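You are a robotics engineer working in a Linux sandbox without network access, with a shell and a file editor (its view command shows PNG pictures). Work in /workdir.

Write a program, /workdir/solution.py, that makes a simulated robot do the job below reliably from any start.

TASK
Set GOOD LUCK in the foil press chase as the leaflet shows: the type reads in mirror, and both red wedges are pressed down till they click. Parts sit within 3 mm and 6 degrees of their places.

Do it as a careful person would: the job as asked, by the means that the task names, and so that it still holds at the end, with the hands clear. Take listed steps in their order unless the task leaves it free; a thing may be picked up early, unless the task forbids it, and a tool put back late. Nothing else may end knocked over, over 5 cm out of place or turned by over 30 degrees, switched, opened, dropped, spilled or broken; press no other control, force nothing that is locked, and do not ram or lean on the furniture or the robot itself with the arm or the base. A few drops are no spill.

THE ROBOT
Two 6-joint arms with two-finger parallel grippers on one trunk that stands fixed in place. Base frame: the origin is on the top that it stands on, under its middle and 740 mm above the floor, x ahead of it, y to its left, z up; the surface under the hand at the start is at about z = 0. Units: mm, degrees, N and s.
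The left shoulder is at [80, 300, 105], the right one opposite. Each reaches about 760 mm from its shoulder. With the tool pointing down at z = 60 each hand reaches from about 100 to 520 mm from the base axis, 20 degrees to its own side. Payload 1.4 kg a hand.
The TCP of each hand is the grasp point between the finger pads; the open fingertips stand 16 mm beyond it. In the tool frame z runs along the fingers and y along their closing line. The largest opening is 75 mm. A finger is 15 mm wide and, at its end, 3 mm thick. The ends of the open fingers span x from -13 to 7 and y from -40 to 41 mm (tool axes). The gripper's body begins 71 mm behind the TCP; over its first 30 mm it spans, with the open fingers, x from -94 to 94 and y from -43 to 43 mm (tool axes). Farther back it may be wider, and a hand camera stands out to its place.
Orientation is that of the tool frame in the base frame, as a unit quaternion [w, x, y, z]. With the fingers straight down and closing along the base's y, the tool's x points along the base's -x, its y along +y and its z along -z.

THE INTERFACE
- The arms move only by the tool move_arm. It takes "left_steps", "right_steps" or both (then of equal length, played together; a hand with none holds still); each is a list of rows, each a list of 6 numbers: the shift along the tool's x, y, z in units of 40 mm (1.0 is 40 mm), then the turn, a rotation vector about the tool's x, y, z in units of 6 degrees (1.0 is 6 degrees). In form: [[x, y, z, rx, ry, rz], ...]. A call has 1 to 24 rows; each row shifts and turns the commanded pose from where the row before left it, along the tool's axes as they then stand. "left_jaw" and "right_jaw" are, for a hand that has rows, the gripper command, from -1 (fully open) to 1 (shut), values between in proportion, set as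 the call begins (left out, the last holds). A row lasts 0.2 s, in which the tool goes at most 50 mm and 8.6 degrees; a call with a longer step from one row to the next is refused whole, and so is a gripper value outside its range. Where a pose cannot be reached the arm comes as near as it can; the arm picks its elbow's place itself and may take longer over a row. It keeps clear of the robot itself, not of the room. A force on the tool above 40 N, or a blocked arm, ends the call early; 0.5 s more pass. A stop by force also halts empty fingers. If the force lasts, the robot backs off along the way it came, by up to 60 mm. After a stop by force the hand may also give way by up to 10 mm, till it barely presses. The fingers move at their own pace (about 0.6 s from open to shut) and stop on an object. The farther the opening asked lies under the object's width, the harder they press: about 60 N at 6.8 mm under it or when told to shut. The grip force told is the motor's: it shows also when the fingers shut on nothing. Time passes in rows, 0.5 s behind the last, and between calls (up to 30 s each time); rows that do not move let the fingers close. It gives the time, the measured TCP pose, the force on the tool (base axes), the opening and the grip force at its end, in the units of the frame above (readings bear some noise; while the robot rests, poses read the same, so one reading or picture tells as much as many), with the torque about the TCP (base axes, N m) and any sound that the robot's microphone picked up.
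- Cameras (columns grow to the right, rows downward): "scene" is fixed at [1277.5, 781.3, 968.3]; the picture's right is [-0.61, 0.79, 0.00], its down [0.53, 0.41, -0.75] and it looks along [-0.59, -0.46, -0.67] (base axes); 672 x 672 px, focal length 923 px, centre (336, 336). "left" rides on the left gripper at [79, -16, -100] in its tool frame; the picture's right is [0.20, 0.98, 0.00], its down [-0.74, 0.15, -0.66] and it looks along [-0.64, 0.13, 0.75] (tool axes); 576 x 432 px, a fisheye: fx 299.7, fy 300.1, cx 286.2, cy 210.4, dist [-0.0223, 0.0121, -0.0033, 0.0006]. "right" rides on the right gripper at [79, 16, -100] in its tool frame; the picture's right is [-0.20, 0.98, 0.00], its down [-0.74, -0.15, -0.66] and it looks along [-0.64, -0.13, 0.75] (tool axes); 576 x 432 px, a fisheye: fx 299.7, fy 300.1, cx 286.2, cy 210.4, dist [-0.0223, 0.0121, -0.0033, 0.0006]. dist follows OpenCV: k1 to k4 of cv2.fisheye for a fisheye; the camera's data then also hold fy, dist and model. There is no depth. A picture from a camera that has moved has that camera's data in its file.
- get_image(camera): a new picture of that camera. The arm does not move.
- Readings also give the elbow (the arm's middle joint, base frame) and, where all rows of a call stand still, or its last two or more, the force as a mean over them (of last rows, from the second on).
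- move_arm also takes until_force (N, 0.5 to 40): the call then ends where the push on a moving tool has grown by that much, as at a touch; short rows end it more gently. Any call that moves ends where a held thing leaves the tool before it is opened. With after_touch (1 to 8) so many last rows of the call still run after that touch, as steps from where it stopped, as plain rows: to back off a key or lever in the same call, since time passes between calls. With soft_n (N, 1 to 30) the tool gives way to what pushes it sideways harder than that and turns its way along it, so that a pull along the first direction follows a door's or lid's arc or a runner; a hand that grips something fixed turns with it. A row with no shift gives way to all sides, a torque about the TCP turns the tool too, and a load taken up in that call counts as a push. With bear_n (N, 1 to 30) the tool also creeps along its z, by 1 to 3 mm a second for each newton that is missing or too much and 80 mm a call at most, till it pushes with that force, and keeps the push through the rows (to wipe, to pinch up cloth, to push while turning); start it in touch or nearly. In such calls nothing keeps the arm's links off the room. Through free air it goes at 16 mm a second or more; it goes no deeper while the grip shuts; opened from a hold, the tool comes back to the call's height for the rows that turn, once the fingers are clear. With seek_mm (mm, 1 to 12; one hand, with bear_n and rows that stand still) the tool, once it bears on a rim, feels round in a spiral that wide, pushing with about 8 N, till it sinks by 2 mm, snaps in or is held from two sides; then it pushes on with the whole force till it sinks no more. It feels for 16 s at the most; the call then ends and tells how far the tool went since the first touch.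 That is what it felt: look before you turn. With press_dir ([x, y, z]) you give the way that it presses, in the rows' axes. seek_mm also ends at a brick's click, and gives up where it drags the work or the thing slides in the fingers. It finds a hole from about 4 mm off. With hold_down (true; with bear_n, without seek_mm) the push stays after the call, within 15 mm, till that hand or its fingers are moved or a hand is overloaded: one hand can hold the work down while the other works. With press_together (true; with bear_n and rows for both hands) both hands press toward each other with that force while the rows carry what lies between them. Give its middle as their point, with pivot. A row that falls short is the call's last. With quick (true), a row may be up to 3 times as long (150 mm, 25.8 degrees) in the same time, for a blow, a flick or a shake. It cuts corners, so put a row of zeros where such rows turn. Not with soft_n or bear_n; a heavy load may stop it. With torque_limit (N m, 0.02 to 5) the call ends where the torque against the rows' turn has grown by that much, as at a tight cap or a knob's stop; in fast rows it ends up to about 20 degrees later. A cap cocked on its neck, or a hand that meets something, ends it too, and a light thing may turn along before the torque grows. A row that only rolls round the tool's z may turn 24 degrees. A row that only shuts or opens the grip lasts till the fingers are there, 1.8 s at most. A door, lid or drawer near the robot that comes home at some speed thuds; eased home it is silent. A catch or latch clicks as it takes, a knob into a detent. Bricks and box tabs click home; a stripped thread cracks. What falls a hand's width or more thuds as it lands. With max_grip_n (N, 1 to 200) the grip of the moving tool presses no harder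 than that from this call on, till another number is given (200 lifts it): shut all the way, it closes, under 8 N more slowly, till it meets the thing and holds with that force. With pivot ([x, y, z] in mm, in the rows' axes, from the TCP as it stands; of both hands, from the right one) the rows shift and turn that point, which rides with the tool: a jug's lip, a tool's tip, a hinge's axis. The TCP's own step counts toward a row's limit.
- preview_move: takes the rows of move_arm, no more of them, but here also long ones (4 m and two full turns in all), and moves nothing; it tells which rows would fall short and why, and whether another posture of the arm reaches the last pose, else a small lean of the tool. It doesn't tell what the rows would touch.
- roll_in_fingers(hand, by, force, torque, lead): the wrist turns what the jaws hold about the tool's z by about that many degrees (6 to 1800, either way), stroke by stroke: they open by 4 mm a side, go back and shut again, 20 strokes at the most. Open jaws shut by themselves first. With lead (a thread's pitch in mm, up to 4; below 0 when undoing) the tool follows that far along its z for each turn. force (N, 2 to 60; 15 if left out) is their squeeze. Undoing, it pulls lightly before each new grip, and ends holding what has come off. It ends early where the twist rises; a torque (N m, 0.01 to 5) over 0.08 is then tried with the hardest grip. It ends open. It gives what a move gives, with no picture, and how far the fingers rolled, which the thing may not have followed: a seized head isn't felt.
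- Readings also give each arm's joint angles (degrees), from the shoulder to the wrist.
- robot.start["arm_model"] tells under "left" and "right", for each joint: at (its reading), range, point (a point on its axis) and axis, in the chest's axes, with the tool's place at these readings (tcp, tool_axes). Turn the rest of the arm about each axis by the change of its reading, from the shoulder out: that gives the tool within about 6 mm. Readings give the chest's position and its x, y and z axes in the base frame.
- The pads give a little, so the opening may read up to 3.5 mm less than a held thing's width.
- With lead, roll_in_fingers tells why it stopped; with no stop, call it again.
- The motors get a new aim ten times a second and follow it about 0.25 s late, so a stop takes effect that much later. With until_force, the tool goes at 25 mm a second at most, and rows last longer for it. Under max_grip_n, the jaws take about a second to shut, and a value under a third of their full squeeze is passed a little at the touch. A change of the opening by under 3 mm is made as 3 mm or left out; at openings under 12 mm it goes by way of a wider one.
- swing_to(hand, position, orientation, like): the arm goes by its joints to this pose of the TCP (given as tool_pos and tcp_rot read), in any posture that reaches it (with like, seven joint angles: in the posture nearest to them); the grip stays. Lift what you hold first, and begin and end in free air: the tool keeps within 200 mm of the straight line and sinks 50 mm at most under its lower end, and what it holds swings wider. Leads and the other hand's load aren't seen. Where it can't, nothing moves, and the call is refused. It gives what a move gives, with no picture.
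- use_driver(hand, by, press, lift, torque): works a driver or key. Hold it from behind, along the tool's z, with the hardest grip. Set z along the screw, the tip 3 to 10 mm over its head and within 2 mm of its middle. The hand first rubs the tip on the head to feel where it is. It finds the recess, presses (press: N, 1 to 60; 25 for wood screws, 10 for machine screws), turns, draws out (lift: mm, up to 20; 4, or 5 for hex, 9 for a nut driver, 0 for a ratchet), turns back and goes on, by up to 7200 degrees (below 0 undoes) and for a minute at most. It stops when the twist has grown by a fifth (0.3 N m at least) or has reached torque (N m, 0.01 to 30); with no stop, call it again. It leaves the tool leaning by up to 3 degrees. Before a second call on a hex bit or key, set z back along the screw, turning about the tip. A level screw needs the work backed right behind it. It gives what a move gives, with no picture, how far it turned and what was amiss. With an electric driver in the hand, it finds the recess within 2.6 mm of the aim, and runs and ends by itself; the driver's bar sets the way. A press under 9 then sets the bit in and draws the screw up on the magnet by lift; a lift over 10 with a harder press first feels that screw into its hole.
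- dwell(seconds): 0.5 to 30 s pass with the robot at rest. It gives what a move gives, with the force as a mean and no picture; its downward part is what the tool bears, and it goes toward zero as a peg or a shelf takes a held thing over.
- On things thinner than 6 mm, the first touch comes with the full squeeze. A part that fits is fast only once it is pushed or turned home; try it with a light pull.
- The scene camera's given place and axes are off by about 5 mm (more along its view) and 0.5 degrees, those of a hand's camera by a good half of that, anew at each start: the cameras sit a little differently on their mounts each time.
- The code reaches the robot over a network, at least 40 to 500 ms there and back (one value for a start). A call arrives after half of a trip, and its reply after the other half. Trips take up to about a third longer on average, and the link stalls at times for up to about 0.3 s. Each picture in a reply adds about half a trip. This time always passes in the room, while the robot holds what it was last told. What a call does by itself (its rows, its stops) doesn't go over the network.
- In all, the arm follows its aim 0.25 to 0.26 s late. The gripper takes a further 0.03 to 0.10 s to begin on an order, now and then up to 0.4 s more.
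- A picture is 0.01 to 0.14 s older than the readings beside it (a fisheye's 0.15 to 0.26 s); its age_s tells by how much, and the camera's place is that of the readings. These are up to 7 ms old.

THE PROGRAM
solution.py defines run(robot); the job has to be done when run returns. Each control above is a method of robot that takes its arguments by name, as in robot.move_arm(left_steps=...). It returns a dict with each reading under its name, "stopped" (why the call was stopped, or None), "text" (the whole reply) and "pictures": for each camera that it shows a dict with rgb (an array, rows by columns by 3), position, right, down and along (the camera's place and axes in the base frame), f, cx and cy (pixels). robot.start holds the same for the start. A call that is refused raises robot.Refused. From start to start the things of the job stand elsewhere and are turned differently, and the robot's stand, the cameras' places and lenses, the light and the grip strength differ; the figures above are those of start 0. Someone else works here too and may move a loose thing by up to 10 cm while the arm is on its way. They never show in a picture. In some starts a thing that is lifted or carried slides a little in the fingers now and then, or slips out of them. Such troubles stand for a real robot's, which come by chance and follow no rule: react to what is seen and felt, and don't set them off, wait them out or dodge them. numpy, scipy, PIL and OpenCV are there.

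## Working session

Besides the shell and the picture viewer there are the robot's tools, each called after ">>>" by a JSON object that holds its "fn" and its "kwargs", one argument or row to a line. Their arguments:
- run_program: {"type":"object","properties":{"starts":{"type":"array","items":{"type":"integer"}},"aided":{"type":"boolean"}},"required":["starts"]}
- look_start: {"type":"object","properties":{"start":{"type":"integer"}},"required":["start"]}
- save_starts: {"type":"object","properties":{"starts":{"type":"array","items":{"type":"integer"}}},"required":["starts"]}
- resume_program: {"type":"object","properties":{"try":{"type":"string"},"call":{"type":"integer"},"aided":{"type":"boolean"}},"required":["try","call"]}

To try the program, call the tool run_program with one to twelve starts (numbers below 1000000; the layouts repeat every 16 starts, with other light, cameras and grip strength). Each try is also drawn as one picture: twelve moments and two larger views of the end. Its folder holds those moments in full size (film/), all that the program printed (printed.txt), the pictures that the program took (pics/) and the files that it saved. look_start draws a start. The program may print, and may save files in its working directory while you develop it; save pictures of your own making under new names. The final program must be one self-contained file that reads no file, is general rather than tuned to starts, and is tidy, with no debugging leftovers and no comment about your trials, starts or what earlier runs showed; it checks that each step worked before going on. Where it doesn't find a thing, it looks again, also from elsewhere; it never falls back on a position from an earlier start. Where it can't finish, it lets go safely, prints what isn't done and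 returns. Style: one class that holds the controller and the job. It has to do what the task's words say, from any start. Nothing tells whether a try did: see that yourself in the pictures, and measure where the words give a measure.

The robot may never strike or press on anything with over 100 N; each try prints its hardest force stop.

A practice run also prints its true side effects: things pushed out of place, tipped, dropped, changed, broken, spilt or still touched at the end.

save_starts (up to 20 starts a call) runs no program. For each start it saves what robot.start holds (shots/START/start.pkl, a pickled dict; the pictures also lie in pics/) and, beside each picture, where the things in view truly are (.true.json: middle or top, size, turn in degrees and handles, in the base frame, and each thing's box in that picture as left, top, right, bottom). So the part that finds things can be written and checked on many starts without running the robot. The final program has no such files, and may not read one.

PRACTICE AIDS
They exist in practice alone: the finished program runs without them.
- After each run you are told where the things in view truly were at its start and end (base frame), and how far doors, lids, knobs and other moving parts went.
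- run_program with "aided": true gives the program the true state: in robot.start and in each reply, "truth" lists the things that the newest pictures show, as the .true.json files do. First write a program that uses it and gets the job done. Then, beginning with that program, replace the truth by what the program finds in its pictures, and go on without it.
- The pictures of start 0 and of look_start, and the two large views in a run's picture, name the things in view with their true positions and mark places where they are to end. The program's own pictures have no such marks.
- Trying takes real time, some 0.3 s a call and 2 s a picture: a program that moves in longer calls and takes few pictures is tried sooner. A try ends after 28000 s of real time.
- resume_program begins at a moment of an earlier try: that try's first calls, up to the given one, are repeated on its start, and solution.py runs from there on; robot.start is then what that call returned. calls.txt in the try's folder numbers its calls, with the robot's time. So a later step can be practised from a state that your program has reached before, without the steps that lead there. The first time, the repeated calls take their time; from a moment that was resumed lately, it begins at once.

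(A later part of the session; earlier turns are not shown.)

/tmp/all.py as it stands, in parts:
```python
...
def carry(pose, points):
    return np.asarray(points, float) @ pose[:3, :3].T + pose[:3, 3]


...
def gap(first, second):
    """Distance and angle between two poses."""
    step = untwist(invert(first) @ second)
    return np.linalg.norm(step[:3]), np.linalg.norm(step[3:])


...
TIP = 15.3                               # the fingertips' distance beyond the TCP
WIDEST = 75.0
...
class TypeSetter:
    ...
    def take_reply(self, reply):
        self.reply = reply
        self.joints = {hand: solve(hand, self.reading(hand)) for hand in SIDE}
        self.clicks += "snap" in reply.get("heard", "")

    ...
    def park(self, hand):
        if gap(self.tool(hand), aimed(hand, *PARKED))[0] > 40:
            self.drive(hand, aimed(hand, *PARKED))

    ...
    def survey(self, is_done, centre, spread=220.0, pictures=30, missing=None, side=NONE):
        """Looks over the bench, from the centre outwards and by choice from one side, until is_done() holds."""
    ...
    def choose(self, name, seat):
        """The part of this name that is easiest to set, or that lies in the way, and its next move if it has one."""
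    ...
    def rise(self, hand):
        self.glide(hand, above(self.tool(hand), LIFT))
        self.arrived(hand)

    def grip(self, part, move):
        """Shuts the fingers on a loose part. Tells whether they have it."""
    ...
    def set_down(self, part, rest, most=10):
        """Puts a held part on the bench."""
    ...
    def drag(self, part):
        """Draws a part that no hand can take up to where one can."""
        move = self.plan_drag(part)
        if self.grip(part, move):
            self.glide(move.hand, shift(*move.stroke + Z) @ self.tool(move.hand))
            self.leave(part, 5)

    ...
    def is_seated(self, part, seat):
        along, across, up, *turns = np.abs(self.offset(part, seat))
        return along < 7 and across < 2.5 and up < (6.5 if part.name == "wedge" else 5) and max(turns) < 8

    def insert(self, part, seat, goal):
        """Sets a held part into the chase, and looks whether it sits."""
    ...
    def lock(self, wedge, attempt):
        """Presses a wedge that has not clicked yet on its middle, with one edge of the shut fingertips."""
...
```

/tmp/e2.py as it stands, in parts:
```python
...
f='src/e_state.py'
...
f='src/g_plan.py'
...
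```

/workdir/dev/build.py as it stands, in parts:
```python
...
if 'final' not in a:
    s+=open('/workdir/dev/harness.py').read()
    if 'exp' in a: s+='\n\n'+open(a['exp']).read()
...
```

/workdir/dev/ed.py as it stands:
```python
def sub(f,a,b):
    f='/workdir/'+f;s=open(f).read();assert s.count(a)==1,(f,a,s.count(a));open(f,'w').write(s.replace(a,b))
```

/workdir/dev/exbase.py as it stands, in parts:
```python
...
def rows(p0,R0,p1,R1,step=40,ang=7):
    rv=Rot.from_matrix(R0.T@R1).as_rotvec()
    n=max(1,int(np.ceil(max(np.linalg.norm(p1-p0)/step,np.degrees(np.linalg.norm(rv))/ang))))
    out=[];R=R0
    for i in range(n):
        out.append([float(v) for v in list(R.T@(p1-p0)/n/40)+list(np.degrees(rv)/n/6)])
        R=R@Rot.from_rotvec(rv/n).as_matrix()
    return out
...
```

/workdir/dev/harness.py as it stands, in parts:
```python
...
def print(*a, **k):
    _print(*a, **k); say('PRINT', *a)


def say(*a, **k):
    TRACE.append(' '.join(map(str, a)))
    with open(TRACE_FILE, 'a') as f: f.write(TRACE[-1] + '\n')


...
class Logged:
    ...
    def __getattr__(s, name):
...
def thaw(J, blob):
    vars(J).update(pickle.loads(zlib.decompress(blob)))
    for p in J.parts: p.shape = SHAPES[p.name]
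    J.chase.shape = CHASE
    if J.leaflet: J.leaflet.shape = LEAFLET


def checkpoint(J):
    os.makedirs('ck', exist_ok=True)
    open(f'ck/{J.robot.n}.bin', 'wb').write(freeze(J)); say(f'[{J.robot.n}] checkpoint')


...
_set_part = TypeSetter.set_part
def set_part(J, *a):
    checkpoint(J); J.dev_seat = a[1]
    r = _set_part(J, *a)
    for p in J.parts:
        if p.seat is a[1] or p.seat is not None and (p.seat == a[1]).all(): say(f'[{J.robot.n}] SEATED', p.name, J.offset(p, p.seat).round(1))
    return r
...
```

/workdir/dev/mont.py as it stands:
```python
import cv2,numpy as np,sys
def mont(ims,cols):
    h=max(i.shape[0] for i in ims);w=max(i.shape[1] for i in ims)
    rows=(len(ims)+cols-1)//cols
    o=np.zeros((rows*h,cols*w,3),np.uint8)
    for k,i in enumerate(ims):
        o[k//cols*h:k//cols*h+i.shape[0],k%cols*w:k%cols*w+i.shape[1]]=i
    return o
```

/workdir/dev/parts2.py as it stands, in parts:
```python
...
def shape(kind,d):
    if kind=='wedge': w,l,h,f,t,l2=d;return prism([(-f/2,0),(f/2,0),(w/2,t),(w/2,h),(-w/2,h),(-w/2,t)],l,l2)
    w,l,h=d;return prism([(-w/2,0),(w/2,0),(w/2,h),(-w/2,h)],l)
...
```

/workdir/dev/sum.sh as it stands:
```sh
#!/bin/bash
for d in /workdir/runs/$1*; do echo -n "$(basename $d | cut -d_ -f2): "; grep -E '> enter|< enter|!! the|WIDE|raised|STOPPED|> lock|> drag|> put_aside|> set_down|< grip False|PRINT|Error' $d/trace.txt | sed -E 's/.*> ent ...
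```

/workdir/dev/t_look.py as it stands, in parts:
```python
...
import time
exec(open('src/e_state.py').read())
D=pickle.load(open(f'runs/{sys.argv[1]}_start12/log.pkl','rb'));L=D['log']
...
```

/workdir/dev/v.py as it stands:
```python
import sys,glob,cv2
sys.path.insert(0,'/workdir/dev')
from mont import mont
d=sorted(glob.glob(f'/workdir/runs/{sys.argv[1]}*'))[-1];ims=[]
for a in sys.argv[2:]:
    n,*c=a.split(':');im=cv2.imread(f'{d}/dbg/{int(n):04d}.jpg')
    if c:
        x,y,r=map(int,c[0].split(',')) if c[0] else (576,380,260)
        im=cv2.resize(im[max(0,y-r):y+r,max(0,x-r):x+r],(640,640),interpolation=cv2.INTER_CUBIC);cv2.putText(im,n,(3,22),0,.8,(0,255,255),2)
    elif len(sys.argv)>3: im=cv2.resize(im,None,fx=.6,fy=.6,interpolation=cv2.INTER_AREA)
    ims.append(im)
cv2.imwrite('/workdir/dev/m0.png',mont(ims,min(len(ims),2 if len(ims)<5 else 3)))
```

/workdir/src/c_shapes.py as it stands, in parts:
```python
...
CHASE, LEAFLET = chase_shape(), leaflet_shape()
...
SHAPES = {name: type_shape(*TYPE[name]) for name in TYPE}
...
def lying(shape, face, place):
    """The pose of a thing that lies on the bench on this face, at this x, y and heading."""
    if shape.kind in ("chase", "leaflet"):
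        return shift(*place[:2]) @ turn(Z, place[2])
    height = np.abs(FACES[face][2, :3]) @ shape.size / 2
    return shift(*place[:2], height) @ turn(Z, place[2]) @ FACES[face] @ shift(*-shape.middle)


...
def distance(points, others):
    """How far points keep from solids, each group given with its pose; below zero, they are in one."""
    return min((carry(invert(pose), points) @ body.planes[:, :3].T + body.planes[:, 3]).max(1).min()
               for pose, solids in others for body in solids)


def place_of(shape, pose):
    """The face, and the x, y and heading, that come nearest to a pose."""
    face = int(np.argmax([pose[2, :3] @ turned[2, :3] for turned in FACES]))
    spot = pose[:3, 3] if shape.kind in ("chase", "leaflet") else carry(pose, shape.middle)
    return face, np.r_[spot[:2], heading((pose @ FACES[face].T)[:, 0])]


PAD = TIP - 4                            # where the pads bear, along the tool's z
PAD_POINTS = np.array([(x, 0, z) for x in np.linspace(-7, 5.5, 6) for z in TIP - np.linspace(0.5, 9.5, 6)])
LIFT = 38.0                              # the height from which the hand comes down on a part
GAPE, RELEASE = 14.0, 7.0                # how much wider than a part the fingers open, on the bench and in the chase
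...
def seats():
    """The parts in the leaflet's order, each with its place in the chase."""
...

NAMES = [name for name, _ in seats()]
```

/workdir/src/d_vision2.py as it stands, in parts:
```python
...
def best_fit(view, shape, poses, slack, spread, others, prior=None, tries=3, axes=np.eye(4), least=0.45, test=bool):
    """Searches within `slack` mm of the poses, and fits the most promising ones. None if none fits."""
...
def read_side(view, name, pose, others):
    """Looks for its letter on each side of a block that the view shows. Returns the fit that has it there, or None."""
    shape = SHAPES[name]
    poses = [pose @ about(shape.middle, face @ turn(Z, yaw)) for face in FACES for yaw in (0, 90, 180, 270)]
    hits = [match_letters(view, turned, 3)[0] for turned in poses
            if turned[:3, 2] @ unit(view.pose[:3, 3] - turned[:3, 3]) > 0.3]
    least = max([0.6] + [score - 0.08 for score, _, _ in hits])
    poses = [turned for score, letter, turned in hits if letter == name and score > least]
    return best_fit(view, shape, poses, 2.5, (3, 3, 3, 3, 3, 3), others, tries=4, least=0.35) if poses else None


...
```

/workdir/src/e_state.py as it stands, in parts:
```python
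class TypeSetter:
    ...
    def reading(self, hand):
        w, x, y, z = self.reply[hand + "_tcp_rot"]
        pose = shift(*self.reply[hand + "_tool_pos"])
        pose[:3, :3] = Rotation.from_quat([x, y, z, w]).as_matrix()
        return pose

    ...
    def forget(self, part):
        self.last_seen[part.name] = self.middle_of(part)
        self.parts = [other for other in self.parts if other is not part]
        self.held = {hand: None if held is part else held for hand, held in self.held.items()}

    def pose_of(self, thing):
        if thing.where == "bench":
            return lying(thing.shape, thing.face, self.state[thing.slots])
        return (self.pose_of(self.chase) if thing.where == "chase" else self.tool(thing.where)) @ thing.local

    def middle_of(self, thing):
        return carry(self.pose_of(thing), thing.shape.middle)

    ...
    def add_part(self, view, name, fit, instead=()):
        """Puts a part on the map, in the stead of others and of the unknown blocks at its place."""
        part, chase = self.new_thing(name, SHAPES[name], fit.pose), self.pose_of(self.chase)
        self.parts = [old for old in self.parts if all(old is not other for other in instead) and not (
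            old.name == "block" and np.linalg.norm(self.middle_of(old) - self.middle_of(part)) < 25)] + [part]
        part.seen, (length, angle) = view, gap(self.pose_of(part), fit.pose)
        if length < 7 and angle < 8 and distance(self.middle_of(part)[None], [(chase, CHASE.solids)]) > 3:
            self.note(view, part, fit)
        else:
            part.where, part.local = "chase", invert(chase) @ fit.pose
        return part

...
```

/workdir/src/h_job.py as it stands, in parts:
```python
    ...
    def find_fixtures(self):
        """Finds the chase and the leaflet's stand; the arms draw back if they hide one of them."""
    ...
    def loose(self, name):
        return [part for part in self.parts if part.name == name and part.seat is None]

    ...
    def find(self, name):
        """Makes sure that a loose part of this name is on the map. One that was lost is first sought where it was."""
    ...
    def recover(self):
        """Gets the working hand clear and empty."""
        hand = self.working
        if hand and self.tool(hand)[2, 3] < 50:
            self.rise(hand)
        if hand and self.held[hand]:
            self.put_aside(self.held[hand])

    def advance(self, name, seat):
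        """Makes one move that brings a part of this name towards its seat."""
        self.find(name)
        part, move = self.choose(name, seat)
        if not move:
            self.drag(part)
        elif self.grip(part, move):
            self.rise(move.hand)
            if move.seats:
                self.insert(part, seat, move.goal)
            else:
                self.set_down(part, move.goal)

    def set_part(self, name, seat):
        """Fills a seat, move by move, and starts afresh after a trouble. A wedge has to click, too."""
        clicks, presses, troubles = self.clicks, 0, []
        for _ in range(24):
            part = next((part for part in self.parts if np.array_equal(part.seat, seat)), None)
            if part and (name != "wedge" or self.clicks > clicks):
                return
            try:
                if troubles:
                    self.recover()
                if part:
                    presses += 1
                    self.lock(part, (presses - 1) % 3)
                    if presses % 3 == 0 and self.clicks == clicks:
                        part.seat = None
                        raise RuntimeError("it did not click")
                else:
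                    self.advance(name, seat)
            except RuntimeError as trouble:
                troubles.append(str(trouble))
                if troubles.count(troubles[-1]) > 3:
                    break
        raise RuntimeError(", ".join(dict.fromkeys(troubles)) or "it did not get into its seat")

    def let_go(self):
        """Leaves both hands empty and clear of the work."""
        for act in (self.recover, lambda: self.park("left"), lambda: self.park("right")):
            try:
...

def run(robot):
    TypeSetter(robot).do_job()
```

```bash
cd /workdir && cat > /tmp/e1.py <<'EOF'
exec(open('/workdir/dev/ed.py').read())
sub('src/d_vision2.py','''    poses = [turned for score, letter, turned in hits if letter == name and score > least]
    return best_fit(view, shape, poses, 2.5, (3, 3, 3, 3, 3, 3), others, tries=4, least=0.35) if poses else None
''','''    poses, spread = [turned for score, letter, turned in hits if letter == name and score > least], (3,) * 6
    if is_flat(shape, pose):
        poses, spread = [lying(shape, *place_of(shape, turned)) for turned in poses], (3, 3, 0.7, 0.5, 0.5, 3)
    return best_fit(view, shape, poses, 2.5, spread, others, tries=4, least=0.35) if poses else None
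''')
sub('src/c_shapes.py','''

PAD = TIP - 4 ''','''

def is_flat(shape, pose):
    """Whether a part at this pose lies on the bench with a whole face."""
    flat = lying(shape, *place_of(shape, pose))
    return abs((carry(pose, shape.middle) - carry(flat, shape.middle))[2]) < 5 and gap(pose, flat)[1] < 8


PAD = TIP - 4 ''')
sub('src/e_state.py','''        part.seen, (length, angle) = view, gap(self.pose_of(part), fit.pose)
        if length < 7 and angle < 8 and distance(self.middle_of(part)[None], [(chase, CHASE.solids)]) > 3:
''','''        part.seen = view
        if is_flat(part.shape, fit.pose) and distance(self.middle_of(part)[None] * [1, 1, 0], [(chase, CHASE.solids)]) > 0.1:
''')
sub('src/c_shapes.py','''NAMES = [name for name, _ in seats()]
''','''SEATS = seats()
NAMES = [name for name, _ in SEATS]
''')
s=open('src/h_job.py').read()
a=s.index('    def advance');b=s.index('def run(robot)')
s=s[:a]+'''    def advance(self, name, seat):
        """Makes one move that brings a part of this name towards its seat."""
        known = self.loose(name)
        self.find(name)
        for part in [] if known else self.loose(name):
            if self.is_seated(part, seat):
                part.seat = seat
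                return
        part, move = self.choose(name, seat)
        if not move:
            self.drag(part)
        elif self.grip(part, move):
            self.rise(move.hand)
            if move.seats:
                self.insert(part, seat, move.goal)
            else:
                self.set_down(part, move.goal)

    def part_in(self, seat):
        return next((part for part in self.parts if np.array_equal(part.seat, seat)), None)

    def is_set(self, seat):
        part = self.part_in(seat)
        return bool(part) and (part.name != "wedge" or part.clicked)

    def set_part(self, name, seat):
        """Fills a seat, move by move, and starts afresh after a trouble. A wedge has to click, too."""
        clicks, presses, troubles = self.clicks, 0, []
        for _ in range(30):
            part = self.part_in(seat)
            if part and self.clicks > clicks:
                part.clicked = True
            if self.is_set(seat):
                return
            try:
                if troubles:
                    self.recover()
                if part:
                    presses += 1
                    self.lock(part, (presses - 1) % 3)
                    if presses % 3 == 0 and self.clicks == clicks:
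                        part.seat = None
                        raise RuntimeError("it did not click")
                else:
                    self.advance(name, seat)
            except RuntimeError as trouble:
                troubles.append(str(trouble))
                if troubles.count(troubles[-1]) > 3:
                    break
        raise RuntimeError(f"the {name}: " + (", ".join(dict.fromkeys(troubles)) or "it did not get into its seat"))

    def check(self):
        """Looks at the letters and wedges that are set, and tells whether all are still in their seats."""
        parts = [part for part in self.parts if part.seat is not None and part.shape.kind in ("type", "wedge")]
        for part in parts:
            part.seen = None
        self.survey(lambda: all(part.seen for part in parts), self.middle_of(self.chase), 50, 8)
        for part in parts:
            if not part.seen:
                self.forget(part)
            if not part.seen or not self.is_seated(part, part.seat):
                part.seat = None
        return all(part.seat is not None for part in parts)

    def let_go(self):
        """Leaves both hands empty and clear of the work."""
        for act in (self.recover, lambda: self.park("left"), lambda: self.park("right")):
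            try:
                act()
            except (RuntimeError, self.robot.Refused) as trouble:
                print("While drawing back:", trouble)

    def set_type(self):
        """Sets the bar, the spacers and the letters, and sets anew what has been disturbed meanwhile."""
        for _ in range(3):
            for name, seat in SEATS[:-2]:
                self.set_part(name, seat)
            if self.check():
                return
        raise RuntimeError("the type does not stay in its seats")

    def do_job(self):
        try:
            self.find_fixtures()
            self.survey(self.has_all, self.middle_of(self.chase))
            self.set_type()
            for name, seat in SEATS[-2:]:
                self.set_part(name, seat)
            self.check()
        except (RuntimeError, self.robot.Refused) as trouble:
            print("Stopped:", trouble)
        finally:
            self.let_go()
        undone = [name for name, seat in SEATS if not self.is_set(seat)]
        print("Not done: " + ", ".join(undone) if undone else "GOOD LUCK is set, and both wedges have clicked.")


'''+s[b:]
open('src/h_job.py','w').write(s)
sub('dev/harness.py','''def set_part(J, *a):
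    checkpoint(J)''','''def set_part(J, *a):
    if J.is_set(a[1]): return
    checkpoint(J)''')
sub('dev/harness.py','''    for p in J.parts: p.shape = SHAPES[p.name]
''','''    for p in J.parts: p.shape = SHAPES[p.name]; p.clicked = getattr(p, 'clicked', False)
''')
EOF
python /tmp/e1.py; grep -n "def box" -A3 src/c_shapes.py; grep -h -i "left the\|held thing" runs/03[01]*/trace.txt | head -3
cat > dev/x11.py <<'EOF'
# practice drops: lets go of each part once, somewhere on its way
DROP_P, DROP_ONLY = 1.0, None
def practise_drops(J, seed):
    rng = np.random.default_rng(seed); R = J.robot; done = set(); raw = R.__getattr__('move_arm')
    def move_arm(**k):
        hand = 'left' if 'left_steps' in k else 'right'; part = J.held[hand]; rows = k[hand + '_steps']
        callers = [f.name for f in traceback.extract_stack()]
        key = J.dev_seat.tobytes() if part else None
        if part and key not in done and (DROP_ONLY is None or part.name in DROP_ONLY) and ('drive' in callers and len(rows) > 3 or 'rise' in callers and 'advance' in callers and 'insert' not in callers and rng.random() < 0.15):
            done.add(key)
            if rng.random() < DROP_P:
                cut = int(np.clip(round(rng.uniform(0.2, 1.15) * (len(rows) - 2)), 1, len(rows) - 1))
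                say(f'[{R.n}] DROP', part.name, cut, len(rows))
                raw(**{hand + '_steps': rows[:cut]})
                raw(**{hand + '_steps': rows[cut:cut + 2], hand + '_jaw': float(1 - 2 * (part.width + 6) / WIDEST)})
                r = raw(**{hand + '_steps': [[0] * 6], hand + '_jaw': 1.0})
                J.take_reply(r); J.command[hand] = J.reading(hand)
                if r[hand + '_opening'] < 5: return {**r, 'stopped': 'held thing left'}
                return r
        return raw(**k)
    R.move_arm = move_arm


def experiment(J):
    practise_drops(J, int(abs(J.reply['left_tool_pos'][2]) * 1000) + J.robot.n)
    J.do_job()
EOF
sed -i 's/|> drag|/|> drag|DROP|> inspect|< check|/; s#s/.\*> drag.\*/(drag)/;#s/.*> drag.*/(drag)/; s/^\\[([0-9]+)\\] DROP.*//; s/.*> inspect.*/i/; s/.*< check (\\w+).*/ check=\\1/;#' dev/sum.sh; cat dev/sum.sh; python dev/build.py exp=dev/x11.py
```

```text
68:def box(left, right, near, far, bottom, top):
69-    return solid(rectangle(left, right, near, far, bottom) + rectangle(left, right, near, far, top))
70-
71-
  [203] STOPPED stopped in row 7 (right hand): the held thing left the tool; the commanded pose is now the measured one
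#!/bin/bash
for d in /workdir/runs/$1*; do echo -n "$(basename $d | cut -d_ -f2): "; grep -E '> enter|< enter|!! the|WIDE|raised|STOPPED|> lock|> drag|DROP|> inspect|< check|> put_aside|> set_down|< grip False|PRINT|Error' $d/trace.txt | sed -E 's/.*> enter <([a-zA-Z]+)>.*/ \1/; s/.*< enter True.*/+/; s/.*< enter False.*/-/; s/^\[([0-9]+)\] !! the (.*) slipped.*/[\1 SLIP \2]/; s/.*! set_part raised.*//; s/^\[([0-9]+)\] ! (\S+) raised (.*)/[\1 \2: \3]/; s/.*held (\S+) .*WIDE/[WIDE \1]/; s/.*STOPPED.*held thing.*//; s/ *\[([0-9]+)\] STOPPED.*/[\1 STOP]/; s/.*> lock.*/!/; s/.*> drag.*/(drag)/; s/^\[([0-9]+)\] DROP.*//; s/.*> inspect.*/i/; s/.*< check (\w+).*/ check=\1/; s/.*> put_aside.*/(aside)/; s/.*> set_down.*/./; s/^\[([0-9]+)\] < grip False.*/(\1 nogrip)/; s/PRINT GOOD.*/ OK/' | tr -d '\n' | cut -c1-${W:-700}; echo; done
2240 lines
```

>>> {"fn": "run_program", "kwargs": {
  "starts": [72,65,71],
  "aided": true
}}

```text
start 72: the program ran to its end; ended at 714 s after 473 calls; force stops 0; side effects: none; picture: runs/034_start72/film.png
truly, at the start (base frame, mm): line spacing bar middle [126.0, 181.0, 5.0], turned 173.0 degrees; end spacer middle [305.0, -271.0, 10.0], turned 123.0 degrees; letter g type block middle [384.0, -1.0, 12.0], turned -71.0 degrees; letter o type block middle [420.0, 396.0, 12.0], turned 61.0 degrees; letter o type block middle [375.0, 163.0, 12.0], turned -89.0 degrees; letter d type block middle [179.0, 101.0, 12.0], turned 161.0 degrees; end spacer middle [109.0, -169.0, 10.0], turned -147.0 degrees; letter l type block middle [223.0, 355.0, 12.0], turned 104.0 degrees; letter u type block middle [310.0, -89.0, 12.0], turned 169.0 degrees; letter c type block middle [365.0, 388.0, 12.0], turned 105.0 degrees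; letter k type block middle [354.0, 260.0, 12.0], turned 20.0 degrees; locking wedge middle [174.0, -180.0, 7.0], turned -24.0 degrees; locking wedge middle [400.0, -119.0, 7.0], turned 19.0 degrees; letter t type block middle [310.0, -170.0, 12.0], turned -94.0 degrees; letter e type block middle [250.0, 210.0, 12.0], turned -90.0 degrees; leaflet middle [610.0, 58.0, 133.0], turned -90.0 degrees
truly, at the end (base frame, mm): line spacing bar middle [285.0, 50.0, 11.0], turned 90.0 degrees; end spacer middle [307.0, -2.0, 16.0], turned -90.0 degrees; letter g type block middle [307.0, 15.0, 18.0], turned -90.0 degrees; letter o type block middle [307.0, 38.0, 18.0], turned -90.0 degrees; letter o type block middle [375.0, 163.0, 12.0], turned -89.0 degrees; letter d type block middle [179.0, 101.0, 12.0], turned 161.0 degrees; end spacer middle [263.0, -2.0, 16.0], turned 91.0 degrees; letter l type block middle [223.0, 355.0, 12.0], turned 104.0 degrees; letter u type block middle [230.0, -81.0, 12.0], turned 121.0 degrees; letter c type block middle [363.0, 386.0, 12.0], turned 90.0 degrees; letter k type block middle [429.0, 102.0, 12.0], turned -89.0 degrees; locking wedge middle [174.0, -180.0, 7.0], turned -24.0 degrees; locking wedge middle [400.0, -119.0, 7.0], turned 19.0 degrees; letter e type block middle [250.0, 210.0, 12.0], turned -90.0 degrees; letter t type block middle [310.0, -170.0, 12.0], turned -94.0 degrees; leaflet middle [610.0, 58.0, 133.0], turned -90.0 degrees
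~~~~^^
  File "solution.py", line 1985, in set_type
    self.set_part(name, seat)
    ~~~~~~~~~~~~~^^^^^^^^^^^^
  File "solution.py", line 2169, in set_part
    r = _set_part(J, *a)
  File "solution.py", line 2095, in new
    r = old(J, *a, **k)
  File "solution.py", line 1953, in set_part
    self.advance(name, seat)
    ~~~~~~~~~~~~^^^^^^^^^^^^
  File "solution.py", line 1917, in advance
    part, move = self.choose(name, seat)
                 ~~~~~~~~~~~^^^^^^^^^^^^
  File "solution.py", line 1562, in choose
    return parts[0], None
           ~~~~~^^^
IndexError: list index out of range

start 65: the program ran to its end; ended at 460 s after 269 calls; force stops 0; side effects: none; picture: runs/034_start65/film.png
truly, at the start (base frame, mm): line spacing bar middle [338.0, 232.0, 5.0], turned -6.0 degrees; end spacer middle [340.0, -314.0, 10.0], turned 30.0 degrees; letter o type block middle [312.0, 132.0, 12.0], turned 108.0 degrees; letter o type block middle [137.0, 110.0, 12.0], turned 176.0 degrees; letter d type block middle [387.0, -148.0, 12.0], turned -97.0 degrees; end spacer middle [349.0, 5.0, 10.0], turned 83.0 degrees; letter l type block middle [138.0, 173.0, 12.0], turned -34.0 degrees; letter u type block middle [108.0, -31.0, 12.0], turned -105.0 degrees; letter c type block middle [304.0, 385.0, 12.0], turned 88.0 degrees; letter k type block middle [264.0, 137.0, 12.0], turned -112.0 degrees; locking wedge middle [316.0, -144.0, 7.0], turned -35.0 degrees; locking wedge middle [352.0, 75.0, 7.0], turned 108.0 degrees; letter t type block middle [260.0, -220.0, 12.0], turned -94.0 degrees; letter e type block middle [200.0, 160.0, 12.0], turned -90.0 degrees; leaflet middle [557.0, -31.0, 133.0], turned -97.0 degrees
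truly, at the end (base frame, mm): line spacing bar middle [235.0, 0.0, 11.0], turned -90.0 degrees; end spacer middle [340.0, -314.0, 10.0], turned 30.0 degrees; letter o type block middle [312.0, 132.0, 12.0], turned 108.0 degrees; letter o type block middle [137.0, 110.0, 12.0], turned 176.0 degrees; letter d type block middle [387.0, -148.0, 12.0], turned -97.0 degrees; end spacer middle [368.0, -32.0, 6.0], turned -98.0 degrees; letter l type block middle [138.0, 173.0, 12.0], turned -34.0 degrees; letter u type block middle [108.0, -31.0, 12.0], turned -105.0 degrees; letter c type block middle [304.0, 385.0, 12.0], turned 88.0 degrees; letter k type block middle [264.0, 137.0, 12.0], turned -112.0 degrees; locking wedge middle [316.0, -144.0, 7.0], turned -35.0 degrees; locking wedge middle [352.0, 75.0, 7.0], turned 108.0 degrees; letter t type block middle [260.0, -220.0, 12.0], turned -94.0 degrees; letter e type block middle [200.0, 160.0, 12.0], turned -90.0 degrees; leaflet middle [557.0, -31.0, 133.0], turned -97.0 degrees
Stopped: the spacer: the spacer slipped out of the fingers
Not done: spacer, spacer, G, O, O, D, L, U, C, K, wedge, wedge

start 71: the program ran to its end; ended at 1447 s after 876 calls; force stops 0; side effects: none; picture: runs/034_start71/film.png
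truly, at the start (base frame, mm): line spacing bar middle [424.0, 496.0, 5.0], turned -135.0 degrees; end spacer middle [414.0, -17.0, 10.0], turned 5.0 degrees; letter g type block middle [154.0, 171.0, 12.0], turned -42.0 degrees; letter o type block middle [412.0, 124.0, 12.0], turned -165.0 degrees; letter d type block middle [335.0, -30.0, 12.0], turned -80.0 degrees; end spacer middle [243.0, -208.0, 10.0], turned 147.0 degrees; letter l type block middle [418.0, 245.0, 12.0], turned 2.0 degrees; letter u type block middle [165.0, -199.0, 12.0], turned 5.0 degrees; letter c type block middle [361.0, 242.0, 12.0], turned 175.0 degrees; letter k type block middle [284.0, 392.0, 12.0], turned 56.0 degrees; locking wedge middle [423.0, 58.0, 7.0], turned 58.0 degrees; locking wedge middle [408.0, 191.0, 7.0], turned 66.0 degrees; letter e type block middle [250.0, 260.0, 12.0], turned -90.0 degrees; letter t type block middle [310.0, -120.0, 12.0], turned -94.0 degrees; leaflet middle [572.0, 133.0, 133.0], turned -93.0 degrees
truly, at the end (base frame, mm): line spacing bar middle [285.0, 100.0, 11.0], turned 90.0 degrees; end spacer middle [263.0, 47.0, 16.0], turned 90.0 degrees; letter g type block middle [307.0, 65.0, 18.0], turned -90.0 degrees; letter o type block middle [307.0, 110.0, 18.0], turned 90.0 degrees; letter o type block middle [307.0, 87.0, 18.0], turned 90.0 degrees; letter d type block middle [307.0, 132.0, 18.0], turned -90.0 degrees; end spacer middle [307.0, 48.0, 16.0], turned 90.0 degrees; letter l type block middle [263.0, 63.0, 18.0], turned -90.0 degrees; letter u type block middle [263.0, 85.0, 18.0], turned -90.0 degrees; letter c type block middle [263.0, 107.0, 18.0], turned -90.0 degrees; letter k type block middle [263.0, 130.0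, 18.0], turned -90.0 degrees; locking wedge middle [307.0, 151.0, 17.0], turned -90.0 degrees; locking wedge middle [263.0, 151.0, 17.0], turned 90.0 degrees; letter e type block middle [250.0, 259.0, 12.0], turned -92.0 degrees; letter t type block middle [310.0, -120.0, 12.0], turned -94.0 degrees; leaflet middle [572.0, 133.0, 133.0], turned -93.0 degrees
GOOD LUCK is set, and both wedges have clicked.
```

```bash
cd /workdir; W=1200 dev/sum.sh 034; grep -v find_fallen runs/034_start72/trace.txt | grep -B45 Traceback | cut -c1-170
```

```text
start65: [45 SLIP bar][45 insert: the bar slipped out of the fingers] bar+[89 SLIP spacer][89 insert: the spacer slipped out of the fingers](100 nogrip)(106 nogrip)(112 nogrip)(118 nogrip)(124 nogrip)(130 nogrip)(136 nogrip)(142 nogrip)(148 nogrip)(154 nogrip)(160 nogrip)(166 nogrip)(172 nogrip)(178 nogrip)(184 nogrip)(190 nogrip)(196 nogrip)(202 nogrip)(208 nogrip)(214 nogrip)(220 nogrip)(226 nogrip)(232 nogrip)(238 nogrip)(244 nogrip)(250 nogrip)(256 nogrip)(262 nogrip)(268 nogrip)PRINT Stopped: the spacer: the spacer slipped out of the fingersPRINT Not done: spacer, spacer, G, O, O, D, L, U, C, K, wedge, wedge

start71: [40 SLIP bar][40 insert: the bar slipped out of the fingers] bar+(89 nogrip)[103 SLIP spacer][103 insert: the spacer slipped out of the fingers] spacer+[150 SLIP spacer][150 insert: the spacer slipped out of the fingers] spacer+[192 SLIP G] G+[236 SLIP O][236 insert: the O slipped out of the fingers]i O+i.[281 SLIP O][281 set_down: the O slipped out of the fingers]i.i. O+[366 SLIP D][366 insert: the D slipped out of the fingers]i.i. D+[453 SLIP L][453 insert: the L slipped out of the fingers]. L+.[520 SLIP U][520 set_down: the U slipped out of the fingers] U+.[567 SLIP C][567 set_down: the C slipped out of the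 fingers]i. C+[631 SLIP K][631 insert: the K slipped out of the fingers] K+ check=True.[679 SLIP wedge][679 set_down: the wedge slipped out of the fingers] wedge- wedge[717 enter: out of reach][717 insert: out of reach](aside).(733 nogrip). wedge+.[797 SLIP wedge][797 set_down: the wedge slipped out of the fingers].. wedge+ check=True OK

start72: [27 SLIP bar] bar+[78 SLIP spacer][78 insert: the spacer slipped out of the fingers](85 nogrip). spacer+.[150 SLIP spacer][150 set_down: the spacer slipped out of the fingers].. spacer+[240 SLIP G] G+[279 SLIP O][279 insert: the O slipped out of the fingers] O+[353 SLIP O]i.i.iIndexError: list index out of rangePRINT ~~~~^^IndexError: list index out of range

    read_side None
[439] < survey False cpu 0.7
[439] 653s > survey fn [351.9  260.55  10.9 ] 25 1
    read_side None
  [442] look left [318.4 451.1  89. ]h165 - L K C   0.2s
    read_side None
[442] < survey False cpu 0.4
[442] 657s > survey fn [351.9  260.55  10.9 ] 25 1
    read_side None
  [444] look left [425.8 202.7  90. ]h-105 - - E K   0.2s
    read_side None
[444] < survey False cpu 0.4
[444] 663s > plan <O> [-9.9 22.   6. ]h0 0
[444] < plan <left lean -130 seats False n 3 skew 0 goal [430. 111.]> cpu 5.0
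[445] 663s > grip <O> <left lean -130 seats False n 3 skew 0 goal [430. 111.]>
  [449] look left [314.3 246.3  62.5]h-159 - L E O   0.2s
  [451] look left [337.  256.6  24.7]h-157 - -    0.0s
  [453] look left [337.4 257.   24.4]h-157 - -    0.0s
  [455] look left [337.9 256.3  22.7]h-157 - -    0.0s
[456] < grip True cpu 0.5
[457] 680s > set_down <O> [430.  110.9  11.3]h-90
    held O True [ 1.   0.2  0.4 -0.1  1.8 -0.1] 
  [460] look left [430.8 136.8  63.6]h-90 C - E spacer* bar* spacer* G* O* D* U O^   0.5s
  [466] look left [428.5 131.   68.1]h-90 C - E spacer* bar* spacer* G* O* D* U NEW [('block', 0, 428, 99)]  0.7s
[466] 693s > recover
[466] 693s > survey fn [429.89 100.82  11.3 ] 70 8 O
  [469] look left [322.7 150.3  93.9]h-120 C - bar* C* O* D* NEW [('block', 0, 431, 103)] GONE ['block'] 0.6s
    fallen? [431. 103.] (array([428.7, 102.6,  12. ]), 'up', array([-1.,  0.,  0.]), 'face', 1, 0.78, np.float64(0.82)) 0.3s
    fallen? [244. 210.] (array([250.1, 212.2,  13. ]), 'up', array([-0.99,  0.15, -0.06]), 'face', 1, 0.54, np.float64(0.7)) 4.6s
[469] < survey True cpu 5.6
[469] 697s > survey fn [285.22  51.26  16.  ] 300 30 O
[469] < survey <O> cpu 0.0
[469] 697s > inspect <O>
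[469] 697s > survey fn [429.05 102.52  11.3 ] 25 1
    read_side None
  [472] look left [424.5 201.9  92.4]h75 C L E C* NEW [('block', 0, 429, 87)] GONE ['O'] 0.5s
[472] < survey True cpu 0.7
[472] 709s > survey fn [429.06 102.58  11.3 ] 25 1
[472] < survey True cpu 0.0
[472] 709s > survey fn [429.06 102.58  11.3 ] 25 1
[472] < survey True cpu 0.0
[472] 709s > survey fn [429.06 102.58  11.3 ] 25 1
[472] < survey True cpu 0.0
[472] 709s > let_go
[472] 709s > recover
Traceback (most recent call last):
```

```bash
cd /workdir && grep -v find_fallen runs/034_start65/trace.txt | grep -A400 'set_part spacer' | grep -v '^    [a-zA-Z]* bench' | cut -c1-160 | head -n 90
```

```text
[77] 114s > set_part spacer [52.3 22.   6. ]h0
[77] 114s > survey fn [  83.31 -168.48    6.  ] 70 8 spacer
[77] < survey True cpu 0.0
[77] 114s > survey fn [234.37  -0.24  16.  ] 300 30 spacer
[77] < survey <spacer> <spacer> cpu 0.0
[77] 114s > plan <spacer> [52.3 22.   6. ]h0 0
[77] < plan <left lean -0 seats True n 1 skew 0 goal [256. -53.]> cpu 2.5
[77] 114s > plan <spacer> [52.3 22.   6. ]h0 0
[77] < plan <right lean -0 seats True n 1 skew 0 goal [256. -53.]> cpu 1.5
[77] 114s > grip <spacer> <left lean -0 seats True n 1 skew 0 goal [256. -53.]>
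  [80] look left [348.7   4.5  69.9]h83 C - wedge spacer U bar* NEW [('block', 0, 321, -124)]  0.6s
  [82] look left [348.5   4.2  30.1]h83 C -    0.1s
  [84] look left [348.1   4.8  27.6]h83 C - spacer   0.1s
[85] < grip True cpu 1.0
[86] 130s > insert <spacer> [52.3 22.   6. ]h0 [256.3 -52.6   6. ]h90
[86] DROP spacer 2 6
[89] !! the spacer slipped out of the fingers
[89] ! insert raised the spacer slipped out of the fingers
[89] 134s > recover
[89] 134s > survey fn [255.05 -55.08  54.69] 70 8 spacer
  [93] look left [158.6 -65.5  88.8]h60 C - wedge T D U   0.4s
  [96] look left [210.5  38.1 130.2]h75 C L wedge O bar* NEW [('spacer', 1, 363, -28)]  0.6s
[96] < survey True cpu 1.3
[96] 141s > survey fn [234.46  -0.18  16.  ] 300 30 spacer
[96] < survey <spacer> <spacer> cpu 0.0
[96] 141s > plan <spacer> [52.3 22.   6. ]h0 0
[96] < plan <left lean -40 seats False n 2 skew 0 goal [355. -50.]> cpu 2.3
[96] 141s > grip <spacer> <left lean -40 seats False n 2 skew 0 goal [355. -50.]>
  [100] look left [374.6  13.2  62.2]h76 C L    0.6s
[100] < grip False cpu 0.7
[100] 148s > recover
[100] 148s > survey fn [363.46 -28.02  11.67] 70 8 spacer
  [103] look left [329.1  31.8  87.9]h90 C L wedge wedge D U bar* NEW [('spacer', 1, 365, -25)] GONE ['block'] 0.9s
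[103] < survey True cpu 1.0
[103] 153s > survey fn [234.58  -0.27  16.  ] 300 30 spacer
[103] < survey <spacer> <spacer> cpu 0.0
[103] 153s > plan <spacer> [52.3 22.   6. ]h0 0
[103] < plan <left lean -40 seats False n 2 skew 0 goal [330. -75.]> cpu 2.1
[103] 153s > grip <spacer> <left lean -40 seats False n 2 skew 0 goal [330. -75.]>
  [106] look left [375.2  14.4  62.4]h77 C L    0.6s
[106] < grip False cpu 0.7
[106] 160s > recover
[106] 160s > survey fn [365.34 -24.44  11.89] 70 8 spacer
  [109] look left [329.4  31.6 129.2]h90 C L wedge D U bar* NEW [('spacer', 1, 366, -26)]  0.7s
[109] < survey True cpu 0.9
[109] 164s > survey fn [234.64  -0.22  16.  ] 300 30 spacer
[109] < survey <spacer> <spacer> cpu 0.0
[109] 164s > plan <spacer> [52.3 22.   6. ]h0 0
[109] < plan <left lean -40 seats False n 2 skew 0 goal [330. -75.]> cpu 2.2
[109] 164s > grip <spacer> <left lean -40 seats False n 2 skew 0 goal [330. -75.]>
  [112] look left [375.4  12.6  60.9]h77 C L    0.7s
[112] < grip False cpu 0.7
[112] 171s > recover
[112] 171s > survey fn [365.79 -26.13  12.01] 70 8 spacer
  [115] look left [330.   31.9 125.5]h90 C L wedge D U bar* NEW [('spacer', 1, 366, -26)]  0.7s
[115] < survey True cpu 0.8
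[115] 175s > survey fn [234.7   -0.22  16.  ] 300 30 spacer
[115] < survey <spacer> <spacer> cpu 0.0
[115] 175s > plan <spacer> [52.3 22.   6. ]h0 0
[115] < plan <left lean -40 seats False n 2 skew 0 goal [330. -75.]> cpu 1.9
[115] 175s > grip <spacer> <left lean -40 seats False n 2 skew 0 goal [330. -75.]>
  [118] look left [376.7  12.8  63.5]h77 C L    0.5s
[118] < grip False cpu 0.6
[118] 181s > recover
[118] 181s > survey fn [365.78 -25.72  12.14] 70 8 spacer
  [121] look left [328.7  31.5 127.7]h90 C L wedge D U bar* NEW [('spacer', 1, 366, -26)]  0.6s
[121] < survey True cpu 0.7
[121] 186s > survey fn [234.73  -0.2   16.  ] 300 30 spacer
[121] < survey <spacer> <spacer> cpu 0.0
[121] 186s > plan <spacer> [52.3 22.   6. ]h0 0
[121] < plan <left lean -40 seats False n 2 skew 0 goal [330. -75.]> cpu 1.9
[121] 186s > grip <spacer> <left lean -40 seats False n 2 skew 0 goal [330. -75.]>
  [124] look left [373.4  13.5  63. ]h78 C L    0.6s
[124] < grip False cpu 0.7
[124] 192s > recover
[124] 192s > survey fn [365.69 -25.84  12.19] 70 8 spacer
  [127] look left [329.1  32.  126.3]h90 C L wedge D U bar* NEW [('spacer', 1, 366, -26)]  0.8s
[127] < survey True cpu 0.9
[127] 196s > survey fn [234.75  -0.18  16.  ] 300 30 spacer
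[127] < survey <spacer> <spacer> cpu 0.0
[127] 196s > plan <spacer> [52.3 22.   6. ]h0 0
[127] < plan <left lean -40 seats False n 2 skew 0 goal [330. -75.]> cpu 2.2
[127] 196s > grip <spacer> <left lean -40 seats False n 2 skew 0 goal [330. -75.]>
  [130] look left [374.3  15.   61.8]h78 C L    0.6s
[130] < grip False cpu 0.7
[130] 203s > recover
[130] 203s > survey fn [365.75 -25.79  12.09] 70 8 spacer
  [133] look left [329.6  32.  127.5]h90 C L wedge D U bar* NEW [('spacer', 1, 366, -26)]  0.7s
[133] < survey True cpu 0.9
[133] 207s > survey fn [234.79  -0.16  16.  ] 300 30 spacer
```

```bash
cd /workdir && grep -v 'find_fallen\|read_side None\|< survey\|> survey' runs/034_start72/trace.txt | grep -A60 '^\[349\]\|DROP O' | tail -n 60 | cut -c1-190 | head -n 50; grep -n "NEW.*'[DC]'" runs/034_start72/trace.txt | cut -c1-200; python dev/v.py 034_start65 96 100 103 109
```

```text
[353] !! the O slipped out of the fingers
[353] 525s > recover
  [356] look left [349.5 378.5 130.3]h-165 - L K C   0.2s
  [358] look left [349.6 378.8  90.4]h150 C L E K C   0.3s
  [360] look left [350.4 378.4  90.9]h105 C - E L C   0.2s
  [362] look left [439.  300.7  90.3]h90 - - E K   0.2s
  [364] look left [253.8 408.8  89.9]h120 - -  NEW [('D', 0, 179, 93)] GONE ['D'] 0.3s
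  [366] look left [438.1 300.4  91.6]h135 - - K   0.1s
  [368] look left [317.8 150.4 127.9]h60 C L E spacer* bar* spacer* G* O*   0.7s
    fallen? [310. -77.] (array([309.5, -87.7,  12.7]), 'up', array([-0.,  1.,  0.]), 'face', 3, 0.61, np.float64(0.95)) 5.0s
[368] 547s > inspect <O>
  [371] look left [209.4  40.1  91.4]h30 C - T* spacer* spacer* G* O*   0.4s
  [376] look right [ 360.9 -299.3   93.1]h-135 C - T*   0.5s
  [379] look right [ 172.2 -110.2   90.2]h-165 C - wedge bar* spacer* D*   0.4s
  [382] look right [ 387.6 -108.7   88.9]h-60 C L T* wedge spacer* wedge spacer* G* O*   0.6s
[382] 576s > plan <O> [-9.9 22.   6. ]h0 0
[382] < plan <right lean 85 seats False n 3 skew 0 goal [225. -66.]> cpu 2.4
[383] 576s > grip <O> <right lean 85 seats False n 3 skew 0 goal [225. -66.]>
  [386] look right [312.8 -89.1  61.3]h175 C - T* spacer* bar* wedge spacer* G* O*   0.8s
  [388] look right [310.4 -89.8  24.6]h175 C -    0.1s
  [391] look right [311.9 -88.8  23.2]h175 C -    0.1s
  [393] look right [311.9 -88.3  23.6]h175 C -    0.1s
[395] < grip True cpu 1.4
[396] 595s > set_down <O> [224.6 -65.6  12.6]h30
    held O True [ 2.2 -0.7 -1.3  0.1 -6.9 -0.2] 
  [399] look right [232.  -79.1  60.5]h120 - - wedge wedge O^  GONE ['U'] 0.2s
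  [405] look right [230.8 -80.7  61.4]h120 C - wedge spacer* wedge spacer* G* O* NEW [('U', 0, 229, -79)]  0.5s
[405] 605s > recover
  [409] look right [211.6 -41.5  92.2]h150 C L T* wedge spacer* bar* wedge spacer* G* C* O* U   0.5s
  [412] look right [ 216.7 -141.6   90. ]h136 - L wedge wedge U   0.2s
  [415] look right [160.5  65.3  90.4]h164 C L E spacer* spacer* G* O* D* U NEW [('wedge', 1, 176, -178)] GONE ['wedge'] 0.7s
  [418] look right [ 320.7 -151.    89.6]h165 - L wedge   0.1s
  [421] look right [213.2 -42.3  90.9]h150 C - bar* C* O* D* U wedge   0.4s
  [424] look right [159.5  66.1  90.3]h165 - - E K wedge   0.2s
  [427] look right [ 348.  -222.3   88. ]h150 - L wedge   0.2s
  [429] look right [332.  -33.   88.5]h135 C - spacer* spacer* G* C* O* U wedge   0.4s
  [431] look right [330.5 -32.5  88.6]h135 C - spacer* spacer* G* C* O* U wedge   0.4s
  [433] look right [248.5  29.3  87.2]h150 C - E spacer* bar* spacer* G* C* O* D* wedge   0.6s
    fallen? [350. 258.] (array([352. , 260.8,  10.7]), 'up', array([ 0., -0., -1.]), 'face', 5, 0.52, np.float64(0.63)) 4.0s
[433] 636s > inspect <O>
  [436] look left [438.4 300.5  91.5]h90 C L E C*   0.4s
  [439] look left [216.1 143.   90.7]h135 C L E spacer* bar* G* C* O* D*   0.5s
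  [442] look left [318.4 451.1  89. ]h165 - L K C   0.2s
  [444] look left [425.8 202.7  90. ]h-105 - - E K   0.2s
[444] 663s > plan <O> [-9.9 22.   6. ]h0 0
[444] < plan <left lean -130 seats False n 3 skew 0 goal [430. 111.]> cpu 5.0
[445] 663s > grip <O> <left lean -130 seats False n 3 skew 0 goal [430. 111.]>
  [449] look left [314.3 246.3  62.5]h-159 - L E O   0.2s
  [451] look left [337.  256.6  24.7]h-157 - -    0.0s
  [453] look left [337.4 257.   24.4]h-157 - -    0.0s
4:  [8] look left [250.3 -25.7  90. ]h-150 C - wedge T* U NEW [('D', 0, 180, 105), ('bar', 0, 126, 187)]  0.8s
5:  [10] look left [388.2 108.2  91. ]h-165 - L O E K NEW [('G', 0, 385, 3), ('C', 0, 366, 396)]  0.6s
212:  [225] look right [384.7  -0.8  68. ]h-71 C L U O G spacer* bar* spacer* NEW [('block', 0, 178, 103)] GONE ['D'] 0.9s
221:  [243] look right [329.6 -29.5  89.8]h-90 C L spacer* bar* spacer* NEW [('G', 0, 384, -2), ('block', 0, 178, 105), ('C', 0, 378, 177)] GONE ['O', 'block'] 1.1s
234:  [254] look right [308.   13.6  67.2]h-90 C L spacer* spacer* G^ NEW [('D', 0, 179, 103)] GONE ['block'] 0.6s
353:  [364] look left [253.8 408.8  89.9]h120 - -  NEW [('D', 0, 179, 93)] GONE ['D'] 0.3s
```

View /workdir/dev/m0.png

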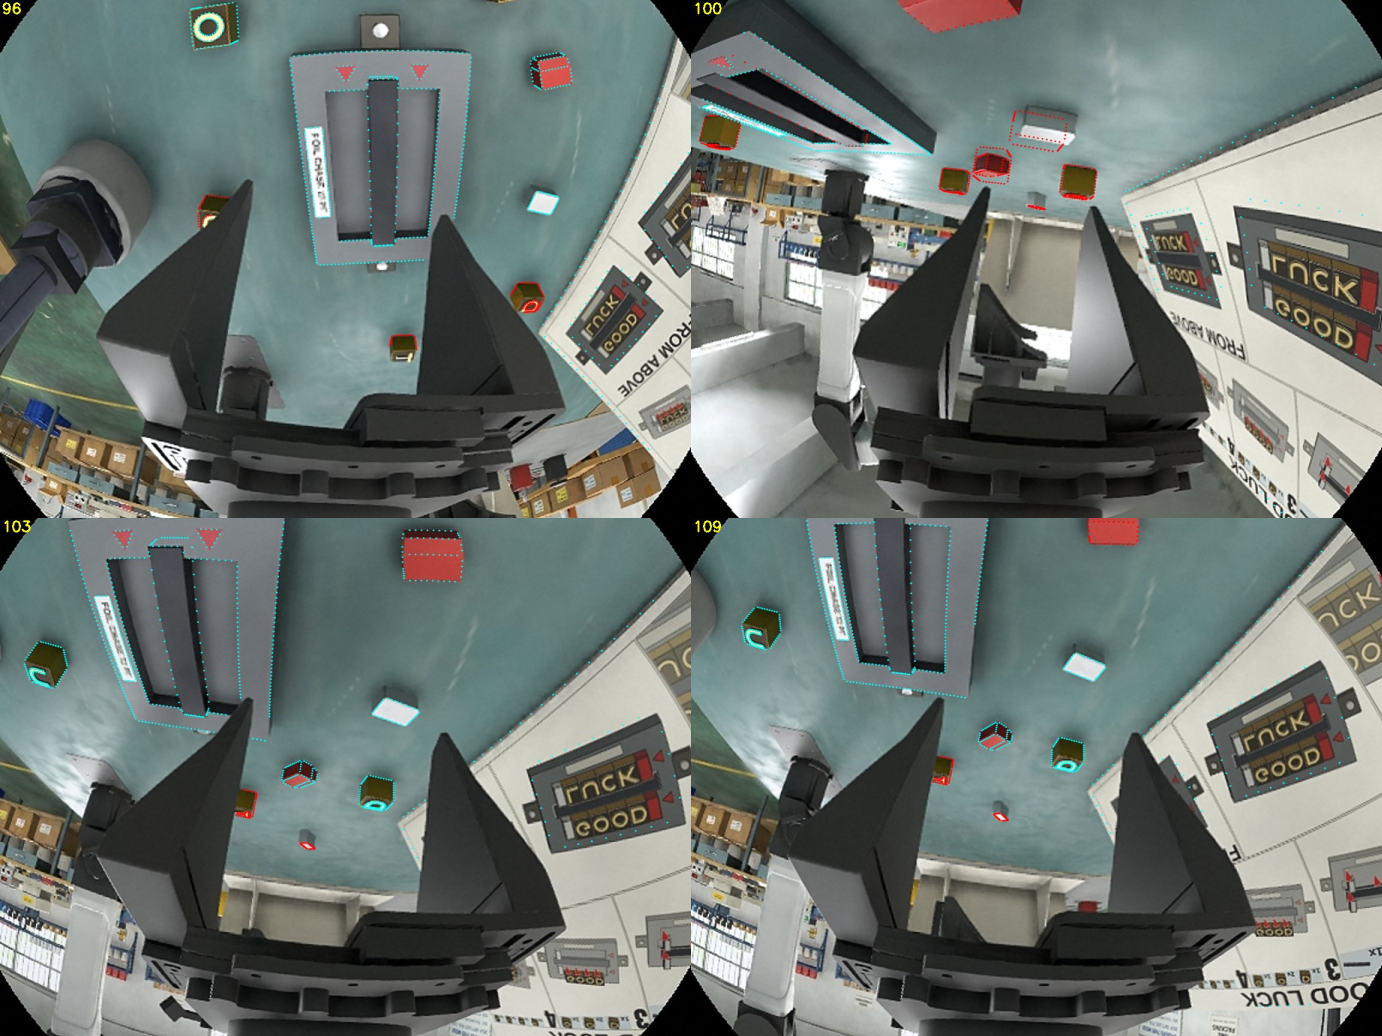

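```bash
cd /workdir && grep -v 'find_fallen\|read_side None\|< survey\|> survey\|stage' runs/034_start72/trace.txt | grep -B26 '^\[353\] !!' | cut -c1-190; dev/py dev/raw.py 034_start72 243 368 433 >/dev/null; cat dev/raw.py
```

```text
[305] 447s > enter <O> [13. 22.  6.]h0 0
    held O True [-0.6  0.1  0.5 -0.  -0.7  0. ] 
  [307] look left [306.2  45.2  51.2]h90 C - O^   0.1s
[313] < enter True cpu 0.2
  [317] look left [307.3  41.6  72.2]h90 C L U spacer* bar* spacer* G* D O*   0.6s
[317] SEATED O [-0.5 -0.9  0.4 -1.1 -1.8 -1.3]
[317] checkpoint
[317] 466s > set_part O [-9.9 22.   6. ]h0
  [320] look left [271.1  87.4 130.4]h90 C L U spacer* bar* spacer* G* D O*   0.7s
  [322] look left [249.4 -27.3 130.9]h75 - - U wedge wedge   0.2s
  [324] look left [274.1 239.3  91.7]h75 - L E K L   0.4s
  [326] look left [277.4 300.8  88.8]h135 C - E K L C D   0.4s
  [329] look left [ 330.  -167.9  143.7]h71 - - wedge   0.1s
  [335] look right [ 272.4 -357.2   89.3]h-106 - - wedge   0.2s
  [337] look right [ 501.8 -181.2   89.6]h-165 - L    0.1s
  [340] look left [250.9 408.5 129.2]h-105 - - C   0.2s
  [342] look left [501.9 422.1  90.8]h-120 - -    0.2s
    fallen? [369. 393.] (array([365.8, 387.3,  10.9]), 'up', array([0., 0., 1.]), 'face', 0, 0.67, np.float64(1.0)) 3.5s
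[342] 509s > plan <O> [-9.9 22.   6. ]h0 0
[342] < plan <left lean 5 seats True n 1 skew 0 goal [307.  61.]> cpu 1.6
[342] 509s > grip <O> <left lean 5 seats True n 1 skew 0 goal [307.  61.]>
  [345] look left [362.2 386.2  67.1]h-170 - - K C   0.2s
  [347] look left [361.7 386.6  32.1]h-170 - -    0.1s
  [349] look left [361.6 386.8  31.3]h-170 - -    0.1s
[350] < grip True cpu 0.5
[350] DROP O 3 6
[353] !! the O slipped out of the fingers
# raw.py RUN n:x,y,r ...  (coordinates as in the 2x overlays) -> raw crops
R=Replay(sys.argv[1]);ims=[]
for a in sys.argv[2:]:
    n,*c=a.split(':');p=list(unstrip(R.at(int(n))[2])['pictures'].values())[0]
    im=cv2.resize(p['rgb'][...,::-1],None,fx=2,fy=2,interpolation=cv2.INTER_CUBIC)
    if c:
        x,y,r=map(int,c[0].split(',')) if c[0] else (576,380,260)
        im=cv2.resize(cv2.copyMakeBorder(im,r,r,r,r,0)[y:y+2*r,x:x+2*r],(640,640),interpolation=cv2.INTER_CUBIC)
    elif len(sys.argv)>3: im=cv2.resize(im,None,fx=.6,fy=.6,interpolation=cv2.INTER_AREA)
    im=im.copy();cv2.putText(im,n,(3,22),0,.8,(0,255,255),2);ims.append(im)
cv2.imwrite('/workdir/dev/m0.png',mont(ims,min(len(ims),2 if len(ims)<5 else 3)))
```

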